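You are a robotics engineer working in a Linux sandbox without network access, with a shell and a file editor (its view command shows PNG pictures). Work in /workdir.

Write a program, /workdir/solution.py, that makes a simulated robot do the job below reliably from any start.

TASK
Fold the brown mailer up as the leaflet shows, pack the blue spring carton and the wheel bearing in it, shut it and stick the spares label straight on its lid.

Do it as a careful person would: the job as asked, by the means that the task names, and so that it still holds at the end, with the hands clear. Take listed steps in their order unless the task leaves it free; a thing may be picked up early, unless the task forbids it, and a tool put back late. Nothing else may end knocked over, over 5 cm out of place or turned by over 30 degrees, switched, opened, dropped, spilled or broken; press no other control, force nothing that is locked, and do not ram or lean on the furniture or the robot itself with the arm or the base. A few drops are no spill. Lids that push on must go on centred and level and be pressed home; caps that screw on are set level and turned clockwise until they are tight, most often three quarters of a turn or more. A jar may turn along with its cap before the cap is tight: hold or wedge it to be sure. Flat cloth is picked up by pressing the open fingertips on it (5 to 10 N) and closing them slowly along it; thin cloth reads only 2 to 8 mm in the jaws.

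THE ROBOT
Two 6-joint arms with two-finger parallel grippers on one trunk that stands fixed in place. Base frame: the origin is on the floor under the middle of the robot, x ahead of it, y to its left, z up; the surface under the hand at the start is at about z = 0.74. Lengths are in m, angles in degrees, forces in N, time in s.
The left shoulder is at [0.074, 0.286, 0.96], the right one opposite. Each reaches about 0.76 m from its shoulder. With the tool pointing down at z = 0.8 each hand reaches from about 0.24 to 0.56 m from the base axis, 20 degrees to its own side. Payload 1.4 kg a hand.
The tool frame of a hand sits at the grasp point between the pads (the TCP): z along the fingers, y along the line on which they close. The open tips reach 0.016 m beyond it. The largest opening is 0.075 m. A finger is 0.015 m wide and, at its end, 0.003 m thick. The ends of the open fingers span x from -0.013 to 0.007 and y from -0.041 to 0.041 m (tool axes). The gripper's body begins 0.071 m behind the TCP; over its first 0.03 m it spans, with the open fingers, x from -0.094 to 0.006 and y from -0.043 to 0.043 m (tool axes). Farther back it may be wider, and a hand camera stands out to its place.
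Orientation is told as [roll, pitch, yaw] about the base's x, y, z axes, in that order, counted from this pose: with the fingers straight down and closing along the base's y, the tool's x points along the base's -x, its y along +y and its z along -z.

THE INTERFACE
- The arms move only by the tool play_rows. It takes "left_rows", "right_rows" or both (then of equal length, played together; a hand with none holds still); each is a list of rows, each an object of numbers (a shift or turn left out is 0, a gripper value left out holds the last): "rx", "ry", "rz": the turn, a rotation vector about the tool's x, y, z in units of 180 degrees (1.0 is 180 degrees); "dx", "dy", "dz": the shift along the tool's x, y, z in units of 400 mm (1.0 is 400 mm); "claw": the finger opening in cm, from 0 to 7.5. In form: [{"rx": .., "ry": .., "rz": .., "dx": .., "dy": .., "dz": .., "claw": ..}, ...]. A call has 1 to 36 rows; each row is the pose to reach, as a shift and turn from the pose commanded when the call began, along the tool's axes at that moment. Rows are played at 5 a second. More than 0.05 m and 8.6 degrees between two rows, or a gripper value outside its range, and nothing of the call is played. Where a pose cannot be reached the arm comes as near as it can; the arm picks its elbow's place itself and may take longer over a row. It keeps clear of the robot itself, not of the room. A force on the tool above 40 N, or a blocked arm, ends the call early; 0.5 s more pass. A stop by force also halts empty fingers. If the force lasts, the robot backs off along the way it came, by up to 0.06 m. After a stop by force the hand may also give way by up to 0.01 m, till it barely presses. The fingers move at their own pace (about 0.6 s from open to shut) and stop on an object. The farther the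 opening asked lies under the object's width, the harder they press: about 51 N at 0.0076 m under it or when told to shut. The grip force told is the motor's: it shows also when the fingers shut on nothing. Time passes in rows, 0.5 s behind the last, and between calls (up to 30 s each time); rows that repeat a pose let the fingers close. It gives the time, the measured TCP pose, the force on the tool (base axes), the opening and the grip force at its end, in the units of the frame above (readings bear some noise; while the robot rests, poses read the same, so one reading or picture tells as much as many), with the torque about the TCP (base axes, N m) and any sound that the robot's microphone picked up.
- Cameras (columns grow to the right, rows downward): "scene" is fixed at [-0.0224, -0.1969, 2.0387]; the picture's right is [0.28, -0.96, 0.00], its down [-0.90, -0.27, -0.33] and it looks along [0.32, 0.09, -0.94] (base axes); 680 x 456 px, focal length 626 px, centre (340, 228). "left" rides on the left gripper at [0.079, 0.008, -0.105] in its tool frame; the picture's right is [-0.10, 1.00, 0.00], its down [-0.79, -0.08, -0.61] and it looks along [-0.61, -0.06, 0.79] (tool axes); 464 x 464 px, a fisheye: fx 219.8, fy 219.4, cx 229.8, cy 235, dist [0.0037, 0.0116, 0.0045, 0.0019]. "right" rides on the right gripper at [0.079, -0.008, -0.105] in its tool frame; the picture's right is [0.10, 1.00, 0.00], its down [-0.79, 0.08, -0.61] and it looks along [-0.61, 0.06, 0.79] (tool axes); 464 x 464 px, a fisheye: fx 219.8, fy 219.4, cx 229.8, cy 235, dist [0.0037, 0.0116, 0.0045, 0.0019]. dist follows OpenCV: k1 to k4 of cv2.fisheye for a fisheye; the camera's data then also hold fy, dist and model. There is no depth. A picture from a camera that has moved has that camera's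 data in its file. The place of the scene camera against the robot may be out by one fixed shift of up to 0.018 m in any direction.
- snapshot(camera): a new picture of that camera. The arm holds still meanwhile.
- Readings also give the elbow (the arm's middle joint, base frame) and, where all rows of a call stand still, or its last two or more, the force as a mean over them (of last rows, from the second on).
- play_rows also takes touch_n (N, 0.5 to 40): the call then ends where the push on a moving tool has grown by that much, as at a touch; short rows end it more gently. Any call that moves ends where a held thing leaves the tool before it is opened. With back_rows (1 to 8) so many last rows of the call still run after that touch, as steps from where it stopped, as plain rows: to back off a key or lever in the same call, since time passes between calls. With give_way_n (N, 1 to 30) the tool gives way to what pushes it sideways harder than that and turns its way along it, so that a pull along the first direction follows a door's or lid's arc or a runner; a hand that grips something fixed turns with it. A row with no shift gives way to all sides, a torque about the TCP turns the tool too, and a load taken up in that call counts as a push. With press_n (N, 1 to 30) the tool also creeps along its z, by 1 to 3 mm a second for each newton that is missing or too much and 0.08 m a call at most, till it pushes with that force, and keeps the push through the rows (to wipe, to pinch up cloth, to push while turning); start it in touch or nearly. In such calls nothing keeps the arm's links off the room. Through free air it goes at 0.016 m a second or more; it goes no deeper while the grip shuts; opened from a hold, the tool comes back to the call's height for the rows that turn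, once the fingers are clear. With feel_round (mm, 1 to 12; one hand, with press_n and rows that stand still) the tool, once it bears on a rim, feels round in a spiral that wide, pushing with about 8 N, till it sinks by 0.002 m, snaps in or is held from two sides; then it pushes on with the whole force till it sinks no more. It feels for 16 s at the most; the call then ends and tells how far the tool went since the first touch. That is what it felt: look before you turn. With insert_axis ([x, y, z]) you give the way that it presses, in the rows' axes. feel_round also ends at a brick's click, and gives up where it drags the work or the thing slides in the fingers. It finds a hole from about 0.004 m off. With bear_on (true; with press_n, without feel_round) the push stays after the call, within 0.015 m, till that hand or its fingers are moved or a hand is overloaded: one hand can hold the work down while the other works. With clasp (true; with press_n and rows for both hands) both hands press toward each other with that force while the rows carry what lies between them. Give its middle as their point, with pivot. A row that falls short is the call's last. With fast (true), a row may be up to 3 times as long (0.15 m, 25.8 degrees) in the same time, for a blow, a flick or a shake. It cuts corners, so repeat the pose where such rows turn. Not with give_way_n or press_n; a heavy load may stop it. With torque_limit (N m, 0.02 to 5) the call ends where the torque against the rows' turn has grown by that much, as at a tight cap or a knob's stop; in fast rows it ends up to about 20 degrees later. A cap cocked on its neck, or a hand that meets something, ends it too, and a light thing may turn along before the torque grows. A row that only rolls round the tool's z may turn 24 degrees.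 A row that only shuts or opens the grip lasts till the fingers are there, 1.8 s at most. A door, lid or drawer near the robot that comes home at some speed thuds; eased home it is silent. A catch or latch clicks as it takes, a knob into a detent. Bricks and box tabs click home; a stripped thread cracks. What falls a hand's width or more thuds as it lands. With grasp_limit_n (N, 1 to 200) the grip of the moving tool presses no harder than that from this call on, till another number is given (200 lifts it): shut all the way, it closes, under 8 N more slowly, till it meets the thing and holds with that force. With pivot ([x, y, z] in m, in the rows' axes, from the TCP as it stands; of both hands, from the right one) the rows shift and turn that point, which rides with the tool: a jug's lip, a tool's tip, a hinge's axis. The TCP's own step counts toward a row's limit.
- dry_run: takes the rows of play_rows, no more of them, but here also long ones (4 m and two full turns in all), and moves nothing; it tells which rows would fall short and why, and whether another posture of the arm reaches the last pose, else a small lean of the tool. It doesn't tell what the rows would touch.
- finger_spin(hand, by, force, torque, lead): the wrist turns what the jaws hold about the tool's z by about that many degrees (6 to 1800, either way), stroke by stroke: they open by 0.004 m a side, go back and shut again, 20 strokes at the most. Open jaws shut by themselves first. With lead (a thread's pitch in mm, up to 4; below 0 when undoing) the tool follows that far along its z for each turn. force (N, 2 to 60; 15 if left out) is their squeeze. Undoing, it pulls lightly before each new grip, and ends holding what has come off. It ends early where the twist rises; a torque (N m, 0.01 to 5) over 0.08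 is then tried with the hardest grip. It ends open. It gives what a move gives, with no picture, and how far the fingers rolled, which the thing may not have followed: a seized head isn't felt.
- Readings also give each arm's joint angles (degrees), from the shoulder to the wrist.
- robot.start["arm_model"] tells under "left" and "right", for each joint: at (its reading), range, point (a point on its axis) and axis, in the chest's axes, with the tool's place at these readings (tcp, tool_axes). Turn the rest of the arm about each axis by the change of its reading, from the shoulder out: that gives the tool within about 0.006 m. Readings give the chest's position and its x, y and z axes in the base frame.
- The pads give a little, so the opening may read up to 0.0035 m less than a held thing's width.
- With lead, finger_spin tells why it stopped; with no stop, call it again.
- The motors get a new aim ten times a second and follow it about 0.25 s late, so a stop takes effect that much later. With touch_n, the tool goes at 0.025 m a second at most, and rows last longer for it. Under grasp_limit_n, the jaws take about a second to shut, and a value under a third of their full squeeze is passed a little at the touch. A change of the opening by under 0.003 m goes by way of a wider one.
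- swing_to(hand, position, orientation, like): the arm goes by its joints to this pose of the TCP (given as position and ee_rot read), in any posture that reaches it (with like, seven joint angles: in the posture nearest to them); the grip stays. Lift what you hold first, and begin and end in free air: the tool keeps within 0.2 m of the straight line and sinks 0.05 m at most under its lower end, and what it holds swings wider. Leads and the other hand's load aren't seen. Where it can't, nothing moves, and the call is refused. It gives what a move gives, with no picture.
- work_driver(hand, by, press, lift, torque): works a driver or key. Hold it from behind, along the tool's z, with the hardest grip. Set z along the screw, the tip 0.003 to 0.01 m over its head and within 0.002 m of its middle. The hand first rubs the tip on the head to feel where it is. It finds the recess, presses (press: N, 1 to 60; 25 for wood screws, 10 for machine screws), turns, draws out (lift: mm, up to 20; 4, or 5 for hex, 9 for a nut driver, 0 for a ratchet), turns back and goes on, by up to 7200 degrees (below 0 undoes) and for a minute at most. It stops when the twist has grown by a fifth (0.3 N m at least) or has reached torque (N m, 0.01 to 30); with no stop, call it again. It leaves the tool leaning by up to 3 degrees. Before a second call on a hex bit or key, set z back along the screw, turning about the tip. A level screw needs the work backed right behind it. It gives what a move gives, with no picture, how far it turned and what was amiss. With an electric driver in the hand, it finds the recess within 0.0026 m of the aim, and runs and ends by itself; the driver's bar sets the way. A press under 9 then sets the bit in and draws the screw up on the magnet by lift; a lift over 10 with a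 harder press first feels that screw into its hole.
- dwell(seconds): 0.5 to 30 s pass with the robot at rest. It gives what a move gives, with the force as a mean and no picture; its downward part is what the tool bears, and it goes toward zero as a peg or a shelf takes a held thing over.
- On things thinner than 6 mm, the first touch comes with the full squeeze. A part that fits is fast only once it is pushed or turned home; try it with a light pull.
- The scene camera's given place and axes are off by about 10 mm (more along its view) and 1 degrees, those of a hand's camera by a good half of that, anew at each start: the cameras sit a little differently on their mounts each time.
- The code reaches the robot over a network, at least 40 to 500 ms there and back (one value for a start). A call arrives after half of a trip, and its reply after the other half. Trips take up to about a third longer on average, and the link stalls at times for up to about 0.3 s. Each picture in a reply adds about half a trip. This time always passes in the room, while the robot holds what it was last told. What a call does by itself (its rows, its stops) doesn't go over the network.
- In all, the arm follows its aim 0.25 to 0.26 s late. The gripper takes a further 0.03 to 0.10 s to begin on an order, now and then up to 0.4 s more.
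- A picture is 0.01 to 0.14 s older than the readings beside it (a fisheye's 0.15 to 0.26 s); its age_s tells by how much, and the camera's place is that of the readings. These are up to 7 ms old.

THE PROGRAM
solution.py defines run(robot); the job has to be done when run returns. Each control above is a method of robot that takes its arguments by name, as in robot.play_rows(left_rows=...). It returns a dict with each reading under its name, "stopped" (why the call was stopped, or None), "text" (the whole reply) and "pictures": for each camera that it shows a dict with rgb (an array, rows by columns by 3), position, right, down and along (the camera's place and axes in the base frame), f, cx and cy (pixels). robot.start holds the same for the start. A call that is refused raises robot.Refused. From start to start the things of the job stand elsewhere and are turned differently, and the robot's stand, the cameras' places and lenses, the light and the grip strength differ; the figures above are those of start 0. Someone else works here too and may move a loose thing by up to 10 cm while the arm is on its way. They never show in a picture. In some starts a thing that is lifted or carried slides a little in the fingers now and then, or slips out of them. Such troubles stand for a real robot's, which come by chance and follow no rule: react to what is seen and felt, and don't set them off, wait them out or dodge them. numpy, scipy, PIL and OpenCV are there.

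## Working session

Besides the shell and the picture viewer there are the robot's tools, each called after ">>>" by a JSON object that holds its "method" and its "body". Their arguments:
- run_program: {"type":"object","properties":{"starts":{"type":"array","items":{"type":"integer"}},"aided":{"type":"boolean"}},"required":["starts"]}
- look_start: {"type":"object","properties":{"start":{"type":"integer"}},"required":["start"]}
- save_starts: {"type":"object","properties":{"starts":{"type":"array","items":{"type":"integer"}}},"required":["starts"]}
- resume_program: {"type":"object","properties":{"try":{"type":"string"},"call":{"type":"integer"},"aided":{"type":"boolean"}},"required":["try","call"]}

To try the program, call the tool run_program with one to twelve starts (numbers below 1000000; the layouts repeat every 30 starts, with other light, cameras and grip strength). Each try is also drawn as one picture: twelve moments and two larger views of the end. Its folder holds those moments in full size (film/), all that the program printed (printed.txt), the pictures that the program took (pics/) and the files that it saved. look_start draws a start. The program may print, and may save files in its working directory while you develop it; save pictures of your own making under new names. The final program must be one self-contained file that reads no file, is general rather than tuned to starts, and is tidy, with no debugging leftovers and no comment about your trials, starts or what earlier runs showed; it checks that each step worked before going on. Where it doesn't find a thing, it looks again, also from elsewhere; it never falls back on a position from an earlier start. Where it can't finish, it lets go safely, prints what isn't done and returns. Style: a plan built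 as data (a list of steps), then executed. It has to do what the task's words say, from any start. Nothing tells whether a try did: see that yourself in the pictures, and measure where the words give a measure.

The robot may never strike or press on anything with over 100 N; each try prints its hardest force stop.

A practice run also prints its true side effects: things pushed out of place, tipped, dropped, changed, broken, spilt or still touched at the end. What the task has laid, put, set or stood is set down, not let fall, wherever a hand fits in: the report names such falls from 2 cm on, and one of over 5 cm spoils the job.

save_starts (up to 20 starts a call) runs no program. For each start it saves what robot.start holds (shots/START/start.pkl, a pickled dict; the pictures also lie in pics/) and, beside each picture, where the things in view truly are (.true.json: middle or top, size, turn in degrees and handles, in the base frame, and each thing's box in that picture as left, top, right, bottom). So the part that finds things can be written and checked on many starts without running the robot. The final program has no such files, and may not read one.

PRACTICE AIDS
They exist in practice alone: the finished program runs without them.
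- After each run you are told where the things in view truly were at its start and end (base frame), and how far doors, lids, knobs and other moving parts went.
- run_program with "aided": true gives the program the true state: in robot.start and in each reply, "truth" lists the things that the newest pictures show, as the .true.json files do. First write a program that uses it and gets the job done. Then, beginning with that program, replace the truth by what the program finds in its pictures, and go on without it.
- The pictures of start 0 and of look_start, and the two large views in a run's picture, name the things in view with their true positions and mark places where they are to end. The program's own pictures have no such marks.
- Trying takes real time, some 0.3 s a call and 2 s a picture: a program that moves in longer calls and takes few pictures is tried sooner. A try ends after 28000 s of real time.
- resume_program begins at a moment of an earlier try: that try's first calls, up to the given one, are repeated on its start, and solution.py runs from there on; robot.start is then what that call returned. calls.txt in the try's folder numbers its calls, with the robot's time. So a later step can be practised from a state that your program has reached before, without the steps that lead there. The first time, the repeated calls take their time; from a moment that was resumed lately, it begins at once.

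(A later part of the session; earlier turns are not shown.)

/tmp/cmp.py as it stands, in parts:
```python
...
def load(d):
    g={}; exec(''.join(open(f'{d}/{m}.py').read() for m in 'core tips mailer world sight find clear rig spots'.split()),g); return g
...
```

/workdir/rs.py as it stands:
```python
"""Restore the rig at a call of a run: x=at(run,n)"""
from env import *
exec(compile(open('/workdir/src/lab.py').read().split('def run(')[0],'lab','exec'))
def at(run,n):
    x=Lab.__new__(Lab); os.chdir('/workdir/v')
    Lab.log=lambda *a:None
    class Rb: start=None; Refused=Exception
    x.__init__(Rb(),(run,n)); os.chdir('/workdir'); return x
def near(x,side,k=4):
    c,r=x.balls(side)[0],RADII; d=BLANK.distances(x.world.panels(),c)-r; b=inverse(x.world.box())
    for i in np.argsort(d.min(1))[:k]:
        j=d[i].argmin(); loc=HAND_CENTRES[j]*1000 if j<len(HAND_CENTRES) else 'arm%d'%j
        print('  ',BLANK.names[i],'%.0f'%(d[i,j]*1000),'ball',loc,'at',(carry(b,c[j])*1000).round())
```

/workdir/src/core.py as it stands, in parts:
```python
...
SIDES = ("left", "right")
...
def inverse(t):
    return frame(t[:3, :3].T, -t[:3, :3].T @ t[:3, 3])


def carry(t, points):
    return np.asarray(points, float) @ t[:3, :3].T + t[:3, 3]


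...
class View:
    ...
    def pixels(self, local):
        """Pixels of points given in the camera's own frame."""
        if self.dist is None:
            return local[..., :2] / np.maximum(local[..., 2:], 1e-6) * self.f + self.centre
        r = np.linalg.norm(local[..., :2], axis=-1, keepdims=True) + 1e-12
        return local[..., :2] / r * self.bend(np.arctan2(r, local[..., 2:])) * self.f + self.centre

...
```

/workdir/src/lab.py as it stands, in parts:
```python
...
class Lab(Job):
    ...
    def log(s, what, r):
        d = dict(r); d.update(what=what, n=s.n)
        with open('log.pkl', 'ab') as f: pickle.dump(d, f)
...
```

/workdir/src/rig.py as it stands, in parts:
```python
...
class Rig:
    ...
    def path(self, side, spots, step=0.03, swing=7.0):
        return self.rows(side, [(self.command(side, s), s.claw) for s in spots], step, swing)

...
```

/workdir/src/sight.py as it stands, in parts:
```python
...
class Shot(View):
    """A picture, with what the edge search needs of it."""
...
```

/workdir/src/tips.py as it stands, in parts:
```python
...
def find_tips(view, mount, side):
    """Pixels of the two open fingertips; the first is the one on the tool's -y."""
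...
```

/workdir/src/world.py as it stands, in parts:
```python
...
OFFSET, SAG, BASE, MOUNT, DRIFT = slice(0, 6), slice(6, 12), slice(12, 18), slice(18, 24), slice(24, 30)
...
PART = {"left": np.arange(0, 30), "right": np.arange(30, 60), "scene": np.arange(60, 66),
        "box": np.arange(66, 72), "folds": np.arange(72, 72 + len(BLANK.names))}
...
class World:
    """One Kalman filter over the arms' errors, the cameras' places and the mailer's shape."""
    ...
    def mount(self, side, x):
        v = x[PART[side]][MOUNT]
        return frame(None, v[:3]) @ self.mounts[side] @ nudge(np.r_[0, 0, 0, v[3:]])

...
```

```bash
cd /workdir && python ov.py 464 3 073_start355 183 189 202 208 210 232 && cat src/world.py && grep -n "look r" runs/073_start355/notes.txt | cut -c1-120 | head -40
```

```text
# --------------------------------------------------- what is known, and how well

STIFFNESS = np.array([80.0, 80.0, 80.0, 10.0, 10.0, 10.0])
OFFSET, SAG, BASE, MOUNT, DRIFT = slice(0, 6), slice(6, 12), slice(12, 18), slice(18, 24), slice(24, 30)
ARM_SPREAD = np.r_[[2.0] * 6, 0.01, 0.05, 0.1, 0.3, 0.4, 0.01, [0.002] * 3, [0.004] * 3,
                   [0.004] * 3, [0.008] * 3, [0.0008] * 3, [0.004] * 3]
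ARM_SAG = np.array([0.0, 0.0, 0.0, 0.4, 0.0, 0.0])
PART = {"left": np.arange(0, 30), "right": np.arange(30, 60), "scene": np.arange(60, 66),
        "box": np.arange(66, 72), "folds": np.arange(72, 72 + len(BLANK.names))}


def twist(before, after):
    """The small motion from one frame to another, as shift and turn about the origin."""
    spin = after[:3, :3] @ before[:3, :3].T - np.eye(3)
    w = np.array([spin[2, 1] - spin[1, 2], spin[0, 2] - spin[2, 0], spin[1, 0] - spin[0, 1]]) / 2
    return np.r_[after[:3, 3] - before[:3, 3] - np.cross(w, before[:3, 3]), w]


class World:
    """One Kalman filter over the arms' errors, the cameras' places and the mailer's shape."""

    def __init__(self, start):
        self.chains = {s: Chain(start, s) for s in SIDES}
        self.mounts = {s: inverse(tool_reading(start, s)) @ View(start["pictures"][s]).pose for s in SIDES}
        self.last_seen = {s: self.chains[s].at.copy() for s in SIDES}
        spread = np.r_[ARM_SPREAD, ARM_SPREAD, [0.012] * 3, [0.02] * 3, [1e-4] * 6, [0.1] * len(BLANK.names)]
        self.x = np.zeros(len(spread))
        self.cov, self.locked = np.diag(spread ** 2), set()
        for side in SIDES:
            self.x[PART[side][SAG]] = ARM_SAG

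    def box(self, x=None):
        v = (self.x if x is None else x)[PART["box"]]
        return frame(turn(UP, v[5]) @ turn((0, 1, 0), v[4]) @ turn((1, 0, 0), v[3]), v[:3] + TABLE * UP)

    def panels(self, x=None):
        return BLANK.frames(self.box(x), (self.x if x is None else x)[PART["folds"]])

    def supposing(self, box, folds):
        angles = [folds.get(name, angle) for name, angle in zip(BLANK.names, self.x[PART["folds"]])]
        return BLANK.frames(self.box() if box is None else box, angles)

    def fold(self, name):
        return self.x[PART["folds"][BLANK.index[name]]]

    def forget(self, entries, values, spreads):
        self.x[entries] = values
        self.cov[entries, :] = self.cov[:, entries] = 0.0
        self.cov[entries, entries] = np.square(spreads)

    def put_box(self, x, y, yaw, shift=0.005, spin=2.0):
        self.forget(PART["box"], (x, y, 0, 0, 0, yaw), (shift, shift, 0.0007, 0.3, 0.3, spin))

    def loosen_box(self, shift, spin):
        """Allow for the mailer having slid by about so much."""
        entries = PART["box"][[0, 1, 5]]
        self.cov[entries, entries] += np.square((shift, shift, spin))

    def loosen_folds(self, bend):
        """Allow for the lid and the raised panels having bent by about so much, unless they are locked."""
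        entries = PART["folds"][[name == "lid" or abs(self.fold(name)) > 3 and name not in self.locked for name in BLANK.names]]
        self.cov[entries, entries] += bend ** 2

    def loosened(self, shift, spin, bend, side=None):
        """A twin that is less sure of the mailer, and of one arm's place in its present posture."""
        twin = copy(self)
        twin.cov = self.cov.copy()
        twin.loosen_box(shift, spin)
        twin.loosen_folds(bend)
        if side in SIDES:
            twin.cov[PART[side][DRIFT], PART[side][DRIFT]] += np.square(4 * ARM_SPREAD[DRIFT])
        return twin

    def moved(self, box):
        """The state with the mailer at another place."""
        x = self.x.copy()
        x[PART["box"][[0, 1, 5]]] += (*(box - self.box())[:2, 3], wrap(heading(box) - heading(self.box())))
        return x

    def put_fold(self, name, angle, spread):
        self.forget(PART["folds"][[BLANK.index[name]]], angle, spread)

    def joint_error(self, side, q, v):
        return v[OFFSET] + v[SAG] * self.chains[side].weight_torque(q)

    def nearness(self, side, q):
        return 0.9 * np.exp(-np.square(q - self.last_seen[side]).sum() / (2 * 25.0 ** 2))

    def true_tool(self, side, q, x=None, fresh=False):
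        """Where the tool truly is at these joint readings."""
        v = (self.x if x is None else x)[PART[side]]
        drift = v[DRIFT] * (1.0 if fresh else self.nearness(side, q))
        return nudge(v[BASE]) @ self.chains[side].forward(q + self.joint_error(side, q, v)) @ nudge(drift)

    def readings_for(self, side, goal):
        """Joint readings at which the tool truly is at the goal."""
        chain, v = self.chains[side], self.x[PART[side]]
        goal = inverse(nudge(v[BASE])) @ goal
        q = chain.solve(goal) - v[OFFSET]
        exact = chain.solve(goal @ inverse(nudge(v[DRIFT] * self.nearness(side, q))))
        return exact - self.joint_error(side, exact - self.joint_error(side, q, v), v)

    def mount(self, side, x):
        v = x[PART[side]][MOUNT]
        return frame(None, v[:3]) @ self.mounts[side] @ nudge(np.r_[0, 0, 0, v[3:]])

    def camera(self, shot, x=None):
        x = self.x if x is None else x
        if shot.camera == "scene":
            return shot.given @ nudge(x[PART["scene"]])
        return self.true_tool(shot.camera, shot.joints, x, True) @ self.mount(shot.camera, x)

    def arrive(self, shot):
        """Let the part of an arm's error that belongs to one posture fade with the way since."""
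        if shot.camera in SIDES:
            keep, entries = self.nearness(shot.camera, shot.joints), PART[shot.camera][DRIFT]
            self.x[entries] *= keep
            self.cov[entries, :] *= keep
            self.cov[:, entries] *= keep
            self.cov[entries, entries] += (1 - keep ** 2) * ARM_SPREAD[DRIFT] ** 2
            self.last_seen[shot.camera] = shot.joints

    def twists(self, shot, x):
        """For each panel, how it moves against the camera with each entry of the state."""
        out = np.zeros((len(BLANK.names), 6, len(x)))
        camera, box, panels = self.camera(shot, x), self.box(x), self.panels(x)
        for k in np.r_[PART[shot.camera], PART["box"]]:
            y = x.copy()
            y[k] += 1e-5
            moved = twist(box, self.box(y)) if k in PART["box"] else -twist(camera, self.camera(shot, y))
            out[:, :, k] = moved / 1e-5
        for k in range(1, len(panels)):
            axis = panels[k][:3, :3] @ BLANK.axes[k] * np.radians(1)
            out[BLANK.moved_by[:, k], :, PART["folds"][k]] = np.r_[
                np.cross(carry(panels[k], BLANK.pivots[k]), axis), axis]
        return out

    def posterior(self, jac, weights):
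        return np.linalg.solve(np.eye(len(self.x)) + self.cov @ (jac.T * weights) @ jac, self.cov)

    def absorb(self, x, cov):
        self.x, self.cov = x, (cov + cov.T) / 2

    def see_fingertips(self, shot):
        """Fix a hand camera's place on its mount from the open fingertips in its picture."""
        side = shot.camera
        found, quality, corners = find_tips(shot, self.mount(side, self.x), side)
        if quality < 0.1:
            return False

        def expected(x):
            return shot.pixels(carry(inverse(self.mount(side, x)), corners)).ravel()

        x = self.x.copy()
        for _ in range(3):
            jac = np.zeros((4, len(x)))
            for k in PART[side][MOUNT]:
                jac[:, k] = (expected(x + 1e-5 * np.eye(len(x))[k]) - expected(x)) / 1e-5
            weights = np.full(4, 0.3 ** -2)
            cov = self.posterior(jac, weights)
            x = self.x + cov @ (jac.T * weights) @ (found.ravel() - expected(x) + jac @ (x - self.x))
        self.absorb(x, cov)
        return True
4:10 look r 248 0.97 14 [-28 -1 -26] dbox -12 -4 -1.0
5:12 look r 149 0.97 2 [-1 24 2] dbox -30 10 -1.2
167:151 look r 243 0.98 37 [-8 0 23] dbox -15 -4 0.4
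169:153 look r 143 0.91 3 [2 1 6] dbox -16 -5 0.5
205:183 look r 119 0.87 38 [-7 27 6] dbox -23 -3 -1.0 fw-11
211:189 look r 149 0.94 3 [2 3 4] dbox -26 -2 -0.6 fw-11 rfe+96
222:202 look r 135 0.96 50 [5 25 20] dbox -26 -1 -0.7 rfe+96
228:208 look r 181 0.87 29 [0 18 12] dbox -37 -0 -0.5 rfe+96 rbe+91
230:210 look r 164 0.91 12 [1 1 11] dbox -39 -1 0.0 rfe+96
236:216 look r 201 0.88 12 [-2 6 9] dbox -43 -2 0.0 rfe+96 rbe+90
254:232 look r 133 0.96 22 [3 19 8] dbox -25 -3 -0.7 rfe+96
260:238 look r 185 0.87 18 [-1 17 8] dbox -35 -3 -0.8 rfe+96 rbe+90
262:240 look r 146 0.93 3 [2 0 5] dbox -36 -3 -0.0 rfe+96
268:246 look r 200 0.88 8 [-1 6 7] dbox -39 -4 -0.1 rfe+96 rbe+90
286:262 look r 142 0.97 12 [1 14 6] dbox -23 -4 -0.6 rfe+96
292:268 look r 194 0.89 13 [0 14 7] dbox -32 -4 -0.7 rfe+96 rbe+90
294:270 look r 127 0.95 7 [1 -1 3] dbox -33 -5 -0.2 rfe+96
300:276 look r 197 0.89 6 [0 6 6] dbox -36 -5 -0.1 rfe+96 rbe+90
318:292 look r 142 0.97 6 [1 11 1] dbox -22 -5 -0.8 rfe+96
324:298 look r 192 0.88 9 [0 13 6] dbox -30 -5 -0.4 rfe+96 rbe+90
326:300 look r 138 0.95 3 [0 -2 1] dbox -30 -6 0.1 rfe+96
332:306 look r 203 0.89 5 [0 5 6] dbox -33 -6 -0.1 rfe+96 rbe+90
```

View /workdir/v/a.png

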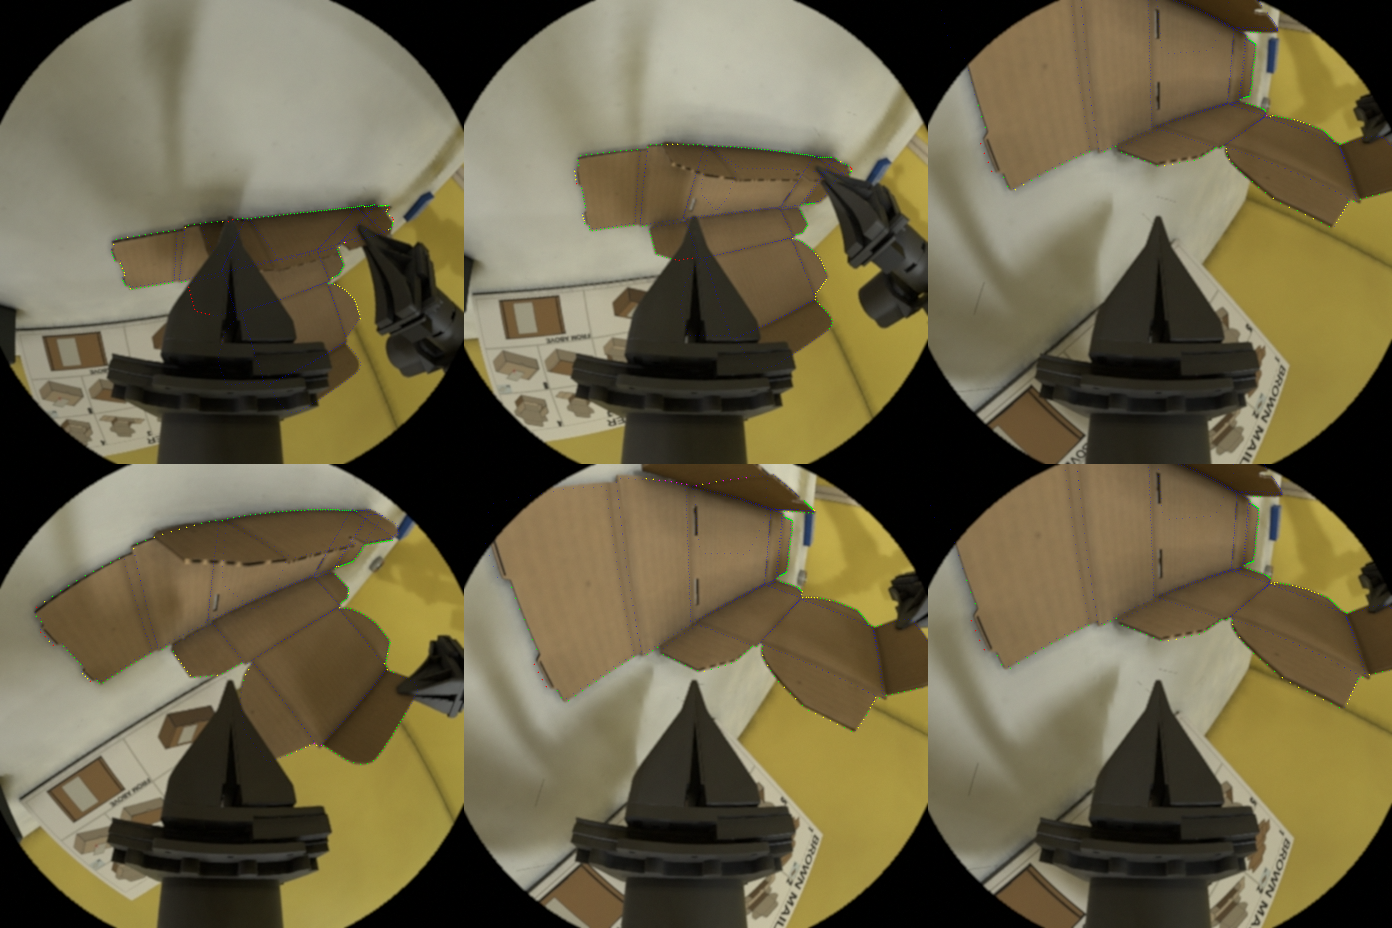

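```bash
cd /workdir && head -12 runs/073_start355/notes.txt | cut -c1-150; cat src/tips.py; sed -n '/def survey/,/def has_station/p' src/opening.py; python - <<'E'
from rs import *
np.set_printoptions(precision=3,suppress=True,linewidth=150)
for n in (9,10,12,150,153,183,202,216):
    x=at('073_start355',n); v=x.world.x[PART['right']]
    print(n,'off',v[OFFSET].round(1),'sag',v[SAG].round(2),'base',(v[BASE]*1000).round(),'mount',(v[MOUNT]*1000).round(),'drift',(v[DRIFT]*1000).round())
E
```

```text
0 ## t0 find the things
5 look l 256 0.99 2 [-6 -24 1] dbox -5 5 0.0
7 look l 185 0.99 1 [1 2 0] dbox -5 6 -0.0
10 look r 248 0.97 14 [-28 -1 -26] dbox -12 -4 -1.0
12 look r 149 0.97 2 [-1 24 2] dbox -30 10 -1.2
14 look s 290 1.00 1 dbox -11 -3 -1.0
16 see carton s [-7. -1.] -1
16 see bearing s [-8. -4.]
16 see feeder s [-11. -3.] -0
16 see leaflet s (0.63 -0.10 -9)
16 chose survey (0.40 0.15 -20) 13 tuck flap
16 ## t27 get the carton out of the way


# Outlines of the two open fingertips in the left hand's picture, in pixels from each tip's end.
TIP_OUTLINES = ([(5.0, 30.0), (4.8, 14.0), (1.8, 0.6), (-1.8, 0.0), (-18.8, 28.0)],
                [(19.5, 27.5), (1.8, 0.0), (-1.9, 0.7), (-2.3, 16.0), (-0.8, 30.0)])
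TIP_CORNER = np.array([0.0059, 0.0392, 0.016])


def sample(image, pixels):
    return cv2.remap(image, pixels[..., 0].astype("f4"), pixels[..., 1].astype("f4"),
                     cv2.INTER_LINEAR, borderMode=cv2.BORDER_REPLICATE)


def find_tip(shade, outline, guess):
    """Pixel of a dark fingertip's end near the guess, and how well its outline stands out."""
    points, normals = [], []
    for a, b in zip(outline[:-1], outline[1:]):
        length = np.linalg.norm(b - a)
        count = int(length) if length > 5 else 14
        points += [a + (b - a) * (k + 0.5) / count for k in range(count)]
        normals += [np.array([a[1] - b[1], b[0] - a[0]]) / length] * count
    points, normals = np.array(points), np.array(normals)
    normals *= np.sign(((points - [0, 20]) * normals).sum(1).mean())
    best = np.asarray(guess, float)
    for reach, step in ((26, 1.0), (1.5, 0.15)):
        ticks = np.arange(-reach, reach + step / 2, step)
        shifts = best + np.stack(np.meshgrid(ticks, ticks), -1).reshape(-1, 2)
        at = shifts[:, None] + points
        inner, outer = sample(shade, at - 0.8 * normals), sample(shade, at + 0.8 * normals)
        score = (np.clip(outer - inner, -0.2, None) / (outer + inner + 10)).mean(1) if step == 1 else (outer - inner).mean(1)
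        if step == 1:
            quality = score.max()
        best = shifts[score.argmax()]
    return best, quality


def find_tips(view, mount, side):
    """Pixels of the two open fingertips; the first is the one on the tool's -y."""
    shade = cv2.GaussianBlur(view.rgb[..., :2].astype("f4").mean(-1), (0, 0), 0.6)
    outlines = [np.array(o) for o in TIP_OUTLINES]
    if side == "right":
        outlines = [o * [-1, 1] for o in outlines[::-1]]
    corners = np.array([TIP_CORNER * [1, -1, 1], TIP_CORNER])
    guesses = view.pixels(carry(inverse(mount), corners))
    found = [find_tip(shade, o, g) for o, g in zip(outlines, guesses)]
    return np.array([f[0] for f in found]), min(f[1] for f in found), corners
    def survey(self):
        """Fit the arms and the cameras to each other by views of the blank, then find everything else."""
        shots = []
        for side in SIDES:
            self.world.see_fingertips(Shot(self.robot.start["pictures"][side], side, self.world))
            self.park(side)
        self.search_mailer()
        for side in SIDES:
            x, y, _ = carry(self.world.box(), BALANCE)
            for ahead, *rest in ((0, 0.94, -25, -8), (0.02, 0.89, 20, -20, -20)):
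                self.go(side, lookout(side, np.clip(x + ahead, 0.34, 0.45), np.clip(0.125 - SIGN[side] * y, 0, 0.3), *rest), 3)
                shots.append(self.look(side))
            self.park(side)
        shots = [self.look("scene"), self.shoot("left"), self.shoot("right"), *shots]
        for shot in shots:
            shot.pose = self.world.camera(shot)
            shot.balance(self.whites[shot.camera])
        for name in REGIONS:
            self.search(name, shots)
        self.map_table(shots)
        self.station = need(self.choose([placed(*p) for p in STATIONS], self.station_margin, 0.0125), "there is no room to fold")

    def has_station(self):
9 off [0. 0. 0. 0. 0. 0.] sag [0.  0.  0.  0.4 0.  0. ] base [0. 0. 0. 0. 0. 0.] mount [ 22. -12. -18.  -0. -10. 101.] drift [0. 0. 0. 0. 0. 0.]
10 off [ 2.8  3.6  0.3 -2.5  3.8 -0.2] sag [0.   0.02 0.   0.38 0.   0.  ] base [ 0.  1. -1. -3.  1.  1.] mount [ 22. -12. -18.   0. -13. 100.] drift [-0.  0.  0.  1. -0. -0.]
12 off [ 2.8  4.  -0.4 -2.4  3.6 -0.4] sag [ 0.    0.03 -0.01  0.41  0.    0.  ] base [ 0.  1. -0. -4.  1.  1.] mount [ 22. -11. -19.   1. -15.  99.] drift [-0.  0. -0.  1.  1. -0.]
150 off [ 3.5  4.2 -0.5 -2.2  3.7 -0.3] sag [ 0.    0.04 -0.01  0.4   0.01  0.  ] base [ 0.  1. -0. -5.  1.  1.] mount [ 22. -11. -18.   1. -15.  99.] drift [-0.  0. -0.  0.  0. -0.]
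153 off [ 3.9  2.4  2.3 -3.3  3.9  0. ] sag [ 0.   -0.08 -0.    0.23  0.01  0.  ] base [ 0.  2. -1. -3.  5.  2.] mount [ 20. -10. -19.  10. -20.  99.] drift [ -7.   1.  -9.  19. -16.  -8.]
183 off [ 3.3  2.5  1.4 -2.5  3.8 -0.5] sag [ 0.   -0.07  0.04  0.14  0.   -0.  ] base [ 0.  3. -2. -4.  5.  2.] mount [ 20. -10. -19.  10. -20.  98.] drift [-13.   2.  -1.  33.   4.   5.]
202 off [ 2.3  1.6  2.7 -2.6  3.2 -1. ] sag [ 0.   -0.13  0.06  0.04  0.04 -0.  ] base [ 1.  3. -3. -8.  5.  2.] mount [ 20. -10. -19.  12. -22.  96.] drift [-12.   9.  -8.  17. -18.  10.]
216 off [ 1.9  0.8  3.2 -3.   2.9 -1.5] sag [ 0.   -0.12  0.13 -0.11 -0.02 -0.  ] base [  1.   4.  -2. -10.   5.   2.] mount [ 19.  -9. -19.  15. -26.  94.] drift [ -5.   5.  -4.  30.   3. -12.]
```

```bash
cd /workdir && cat > v/t76.py <<'E'
import sys,glob,pickle; sys.path.insert(0,'/workdir')
from rs import *
def starts():
    for d in sorted(glob.glob('shots/*/start.pkl')): yield d.split('/')[1],pickle.load(open(d,'rb'))
    seen=set()
    for d in sorted(glob.glob('runs/0[67]*_start*/log.pkl')):
        k=d.split('start')[1].split('/')[0]
        if k in seen or os.path.exists('shots/%s'%k): continue
        s=pickle.load(open(d,'rb'))
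        if s.get('t',1)==0 and 'arm_model' in s: seen.add(k); yield 'r'+k,s
if __name__=='__main__':
  rows=[]
  for k,s in starts():
    w=World(s)
    for side in SIDES:
        sh=Shot(s['pictures'][side],side,w); m=w.mount(side,w.x)
        f,q,c=find_tips(sh,m,side); g=sh.pixels(carry(inverse(m),c)); d=f-g
        rows.append((k,side,q,*d.ravel()))
  A=np.array([r[2:] for r in rows]); print(len(A))
  dd=A[:,3:5]-A[:,1:3]
  print('shift pct',np.percentile(np.abs(A[:,1:]),(50,90,99,100),axis=0).round(1)); print('diff pct',np.percentile(np.abs(dd),(50,90,98,100),axis=0).round(1))
  for r,e in zip(rows,dd):
    if np.abs(e).max()>3.5 or r[2]<0.16 or np.abs(r[3:]).max()>17: print(r[0],r[1],np.round(r[2:],2))
E
time python v/t76.py; python - <<'E'
from rs import *
s=load('073_start355')[0]; im=s['pictures']['right']['rgb'][...,::-1].copy(); w=World(s)
sh=Shot(s['pictures']['right'],'right',w); f,q,c=find_tips(sh,w.mount('right',w.x),'right')
im=cv2.resize(im,None,fx=2,fy=2)
for p in f: cv2.circle(im,tuple((p*2).astype(int).tolist()),3,(0,0,255))
cv2.imwrite('v/a.png',im[200:700,150:800])
E
```

```text
284
shift pct [[ 3.4  3.9  4.1  4. ]
 [ 9.3  9.3  9.1  9.4]
 [16.6 15.9 14.  14.1]
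 [26.6 18.6 19.9 15.7]]
diff pct [[ 3.3  0.7]
 [ 8.3  2. ]
 [13.5  3.9]
 [27.2 20.9]]
0 right [ 0.19 -1.7  -9.    4.7  -8.3 ]
10 left [ 0.18 12.45 -0.05  7.25 -0.6 ]
11 left [ 0.24  1.85  6.55 -3.3   6.4 ]
11 right [ 0.17 -2.85 -6.6  -7.85 -6.6 ]
12 right [ 0.18  2.    4.25 -3.85  3.4 ]
13 left [ 0.11  0.   -2.45  3.35 -6.25]
14 right [ 0.22 -8.4  -2.6   1.7  -2.2 ]
15 right [  0.29  -4.15   3.55 -13.15   2.55]
16 left [ 0.2  -5.4  -7.85 -0.15 -9.15]
17 right [ 0.18 -6.15 -1.15 -1.45 -3.2 ]
19 left [ 0.2  -1.85 -0.9  -5.55 -1.3 ]
20 left [ 0.17 -2.45  6.7   2.4   4.95]
200 left [  0.13   1.85 -11.45  -2.   -11.75]
201 left [ 0.21 -1.4  -4.9  -5.6  -5.05]
201 right [  0.2   -4.3    1.1  -12.3    1.55]
203 right [0.2  6.6  2.4  2.85 0.55]
204 left [ 0.15  4.45  0.65 -3.15 -0.35]
204 right [  0.2    4.75  -0.6  -10.6   -2.2 ]
205 right [0.16 2.75 1.95 9.   3.  ]
206 right [ 0.2  14.6   6.25  2.7   4.8 ]
207 left [ 0.25 -0.85  0.1  -6.85  0.25]
208 left [ 0.21 -0.85 -4.9  -4.6  -3.6 ]
208 right [ 0.23 -3.1  11.65  0.7  11.65]
210 left [  0.19   5.3  -12.6    1.55 -13.3 ]
211 right [ 0.2   2.85  1.55 -5.45  0.65]
213 left [ 0.21 -3.15  0.7   4.55  0.  ]
215 right [ 0.19 -1.75  8.7  -6.45  8.1 ]
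216 right [ 0.16  3.15 -3.6   3.85 -2.3 ]
217 right [ 0.15 -3.   -2.15  5.7  -4.5 ]
218 right [ 0.21  3.    0.85 -3.15 -0.05]
219 left [ 0.19  1.7   3.7  -6.45  1.25]
22 left [ 0.23  0.7   5.55 -4.85  6.4 ]
220 right [  0.2  -14.     2.95  -6.55   2.3 ]
222 left [ 0.2  -9.3   6.4  -4.75  3.95]
222 right [ 0.26  5.85  5.25 -2.55  3.85]
223 left [ 0.15 -0.7  -1.05  6.3   4.55]
224 right [ 0.18  5.75 -1.2  -7.3  -2.45]
225 left [ 0.19 -6.15 -2.15  3.7  -2.  ]
225 right [ 0.22  2.7   1.4  -2.45  2.1 ]
227 left [  0.23 -14.25  -2.7   -3.6   -5.6 ]
227 right [ 0.2  -6.    5.4  -0.15  5.1 ]
228 right [0.21 2.15 2.   7.3  1.85]
229 right [  0.14  -4.85 -13.15   6.3  -12.15]
23 left [  0.23  -6.4   -5.7  -12.85  -6.45]
230 right [  0.13 -15.4  -10.75   8.85  -9.45]
231 right [  0.22 -17.85  -2.75 -11.    -4.15]
232 left [ 0.29  3.    6.25 -2.15  6.15]
233 right [  0.21  -4.95   5.85 -11.15   5.4 ]
234 left [ 0.22 -5.85  6.4   0.25  4.4 ]
234 right [  0.18 -16.4   -9.3  -11.7   -9.3 ]
235 right [ 0.15 -0.15 -5.3  -2.7  -4.85]
237 left [ 0.25 -5.55  2.7  -0.85  1.85]
237 right [ 0.22 -2.85  9.1  -9.45  7.25]
238 right [ 0.13  0.45 -4.9  10.85 -7.05]
239 left [ 0.25  7.85  4.95 -2.3   5.25]
239 right [ 0.18 -1.15  1.7  -5.3  -0.75]
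24 left [ 0.26  6.   -5.6  -4.3  -6.45]
240 left [ 0.29  6.15 -3.   -3.3  -2.45]
240 right [ 0.12 26.6  -4.85 -0.6   1.1 ]
241 left [  0.13   0.    -6.85   8.7  -10.85]
242 right [ 0.27  3.6  -0.75 -1.   -1.3 ]
243 right [ 0.16  0.45 -4.85 -0.45 -5.9 ]
244 left [ 0.11 10.15 -2.9  19.7   0.4 ]
244 right [ 0.22 -3.4  13.25 -7.   12.7 ]
245 right [ 0.2   1.    3.55 -3.3   1.7 ]
247 right [ 0.17 -0.15 -2.15 -6.7  -3.3 ]
248 right [ 0.23 -2.15  5.85 -8.45  6.1 ]
250 right [ 0.23  1.85  7.95 -2.3   7.65]
253 left [ 0.11  5.45  7.25 -1.    6.7 ]
253 right [ 0.18  3.45 -2.75 -0.15 -4.9 ]
254 right [  0.16  -2.55  -7.     0.7  -10.9 ]
255 left [ 0.23  3.45  5.5  -1.15  6.  ]
256 left [ 0.14  2.7  -3.3   4.4  -9.5 ]
256 right [ 0.18  4.75 -3.6   8.45 -2.15]
257 left [  0.16 -12.    -1.05   0.55  -1.9 ]
257 right [  0.17 -10.25  -1.9   -3.    -1.45]
258 left [  0.25  -3.4    2.4  -11.3    3.95]
258 right [  0.25  -7.55   5.95 -13.15   5.55]
260 left [ 0.28 -4.55 -8.75 -8.3  -7.9 ]
260 right [ 0.16 -5.7  -6.5  -0.85 -7.45]
262 left [ 0.21  3.    7.25 10.25  7.95]
262 right [ 0.15  3.6  -4.45  7.55 -5.9 ]
263 right [0.15 4.   2.85 9.85 3.1 ]
264 left [ 0.18 13.3  -8.6   7.25 -8.3 ]
265 right [ 0.12  1.15 17.55 -0.85 -3.3 ]
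266 left [ 0.24 -0.85 -6.45 -4.85 -5.6 ]
266 right [ 0.19 -9.1  -4.    5.3  -2.75]
269 left [ 0.27  1.45  4.5  -9.    6.55]
269 right [ 0.17 -3.55  5.55  8.75  6.15]
270 right [ 0.13 12.85 -2.15  6.   -1.15]
271 left [ 0.14 -1.85  8.95  6.85  9.85]
272 left [ 0.23  7.   -5.2  -1.9  -4.6 ]
273 right [  0.17   1.6  -13.05  -5.85 -13.45]
274 left [ 0.19  7.7   2.1  13.25  1.4 ]
274 right [ 0.19 -6.7  -3.45  0.9  -2.55]
275 right [ 0.15  5.45  7.8  13.15  6.85]
277 left [ 0.19  1.7  -0.6   5.25 -0.7 ]
277 right [ 0.16  2.75  3.8  -4.3   3.25]
278 right [  0.16 -10.7    5.95  -6.7    6.85]
279 left [  0.19  -4.   -11.     4.25 -12.  ]
28 left [  0.22 -11.3    1.4   -4.     0.4 ]
29 right [ 0.15 -6.85 -2.2  -6.45 -3.05]
3 right [ 0.18  1.85 -3.75 -2.7  -3.85]
4 left [ 0.17 -1.7  -2.35  2.25 -2.45]
6 left [ 0.18 -0.15  4.55  7.55  3.5 ]
6 right [ 0.17  0.   -6.85 -5.3  -7.6 ]
8 left [ 0.21 -1.3   1.7  -4.85  3.  ]
8 right [ 0.19  9.15 10.95  1.85  9.4 ]
r32 left [ 0.22  7.7  16.4   1.   15.7 ]
r32 right [ 0.23  1.6   0.55 -3.3  -0.2 ]
r37 left [ 0.19 -5.4  -3.75 -1.45 -4.6 ]
r37 right [ 0.19 -8.4   5.4  -1.    6.25]
r38 right [ 0.16  2.85 -0.85  4.15 -2.85]
r44 left [  0.13  -1.85 -12.3    2.85 -12.6 ]
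r46 right [ 0.19 -1.1  -5.75 -5.85 -7.45]
r48 right [ 0.15 -4.85 -5.15 -5.   -6.75]
r300 left [0.27 4.3  4.95 0.7  4.4 ]
r301 left [0.13 1.45 7.1  3.25 7.7 ]
r301 right [0.21 6.3  5.4  2.45 5.55]
r303 right [0.18 7.6  9.5  0.   6.7 ]
r306 left [  0.18 -13.55   3.55  -1.85   3.15]
r309 left [ 0.2   6.7  -2.05 -0.6  -2.35]
r309 right [ 0.16  3.   -4.6  -4.15 -4.75]
r310 right [ 0.21 -0.55  2.4  -4.6   2.65]
r313 left [ 0.25 -1.85 -1.75 -6.45 -1.35]
r313 right [  0.15   2.    -7.85   4.85 -10.75]
r317 left [ 0.12  8.85  1.4  17.85  0.1 ]
r317 right [ 0.19  0.15  2.25 -5.85  2.1 ]
r323 right [  0.14 -12.1   -4.85  -7.55  -5.45]
r324 right [  0.17   2.75 -14.45   6.75 -13.6 ]
r332 left [ 0.23 -7.7   4.4  -1.    3.55]
r337 left [  0.21  -4.85 -11.75  -9.15 -13.3 ]
r338 right [ 0.19 -5.55 -4.3   1.75 -3.3 ]
r342 left [  0.31  -1.7    7.1  -19.85   8.85]
r342 right [ 0.22 -1.55 10.25 -7.3   9.25]
r344 left [ 0.24  3.45  4.1  -1.45  5.65]
r344 right [ 0.21 -6.   -2.85  0.15 -3.45]
r346 left [ 0.22 -4.7   4.65  0.    3.95]
r346 right [ 0.17 -5.1   0.4   2.15  2.  ]
r349 left [0.15 8.7  3.95 5.55 1.5 ]
r349 right [ 0.19  4.9   3.8  -0.7   3.  ]
r350 left [  0.13   3.15 -10.75   8.55 -10.3 ]
r352 left [ 0.18 -1.45 -2.6   3.1  -3.75]
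r352 right [ 0.13 -4.55 -3.3   3.7  -5.9 ]
r355 left [ 0.27  5.3   3.25 -0.6   2.95]
r355 right [ 0.12 23.15 18.55  3.45  4.  ]
real	0m8.118s
user	0m7.056s
sys	0m0.958s
```

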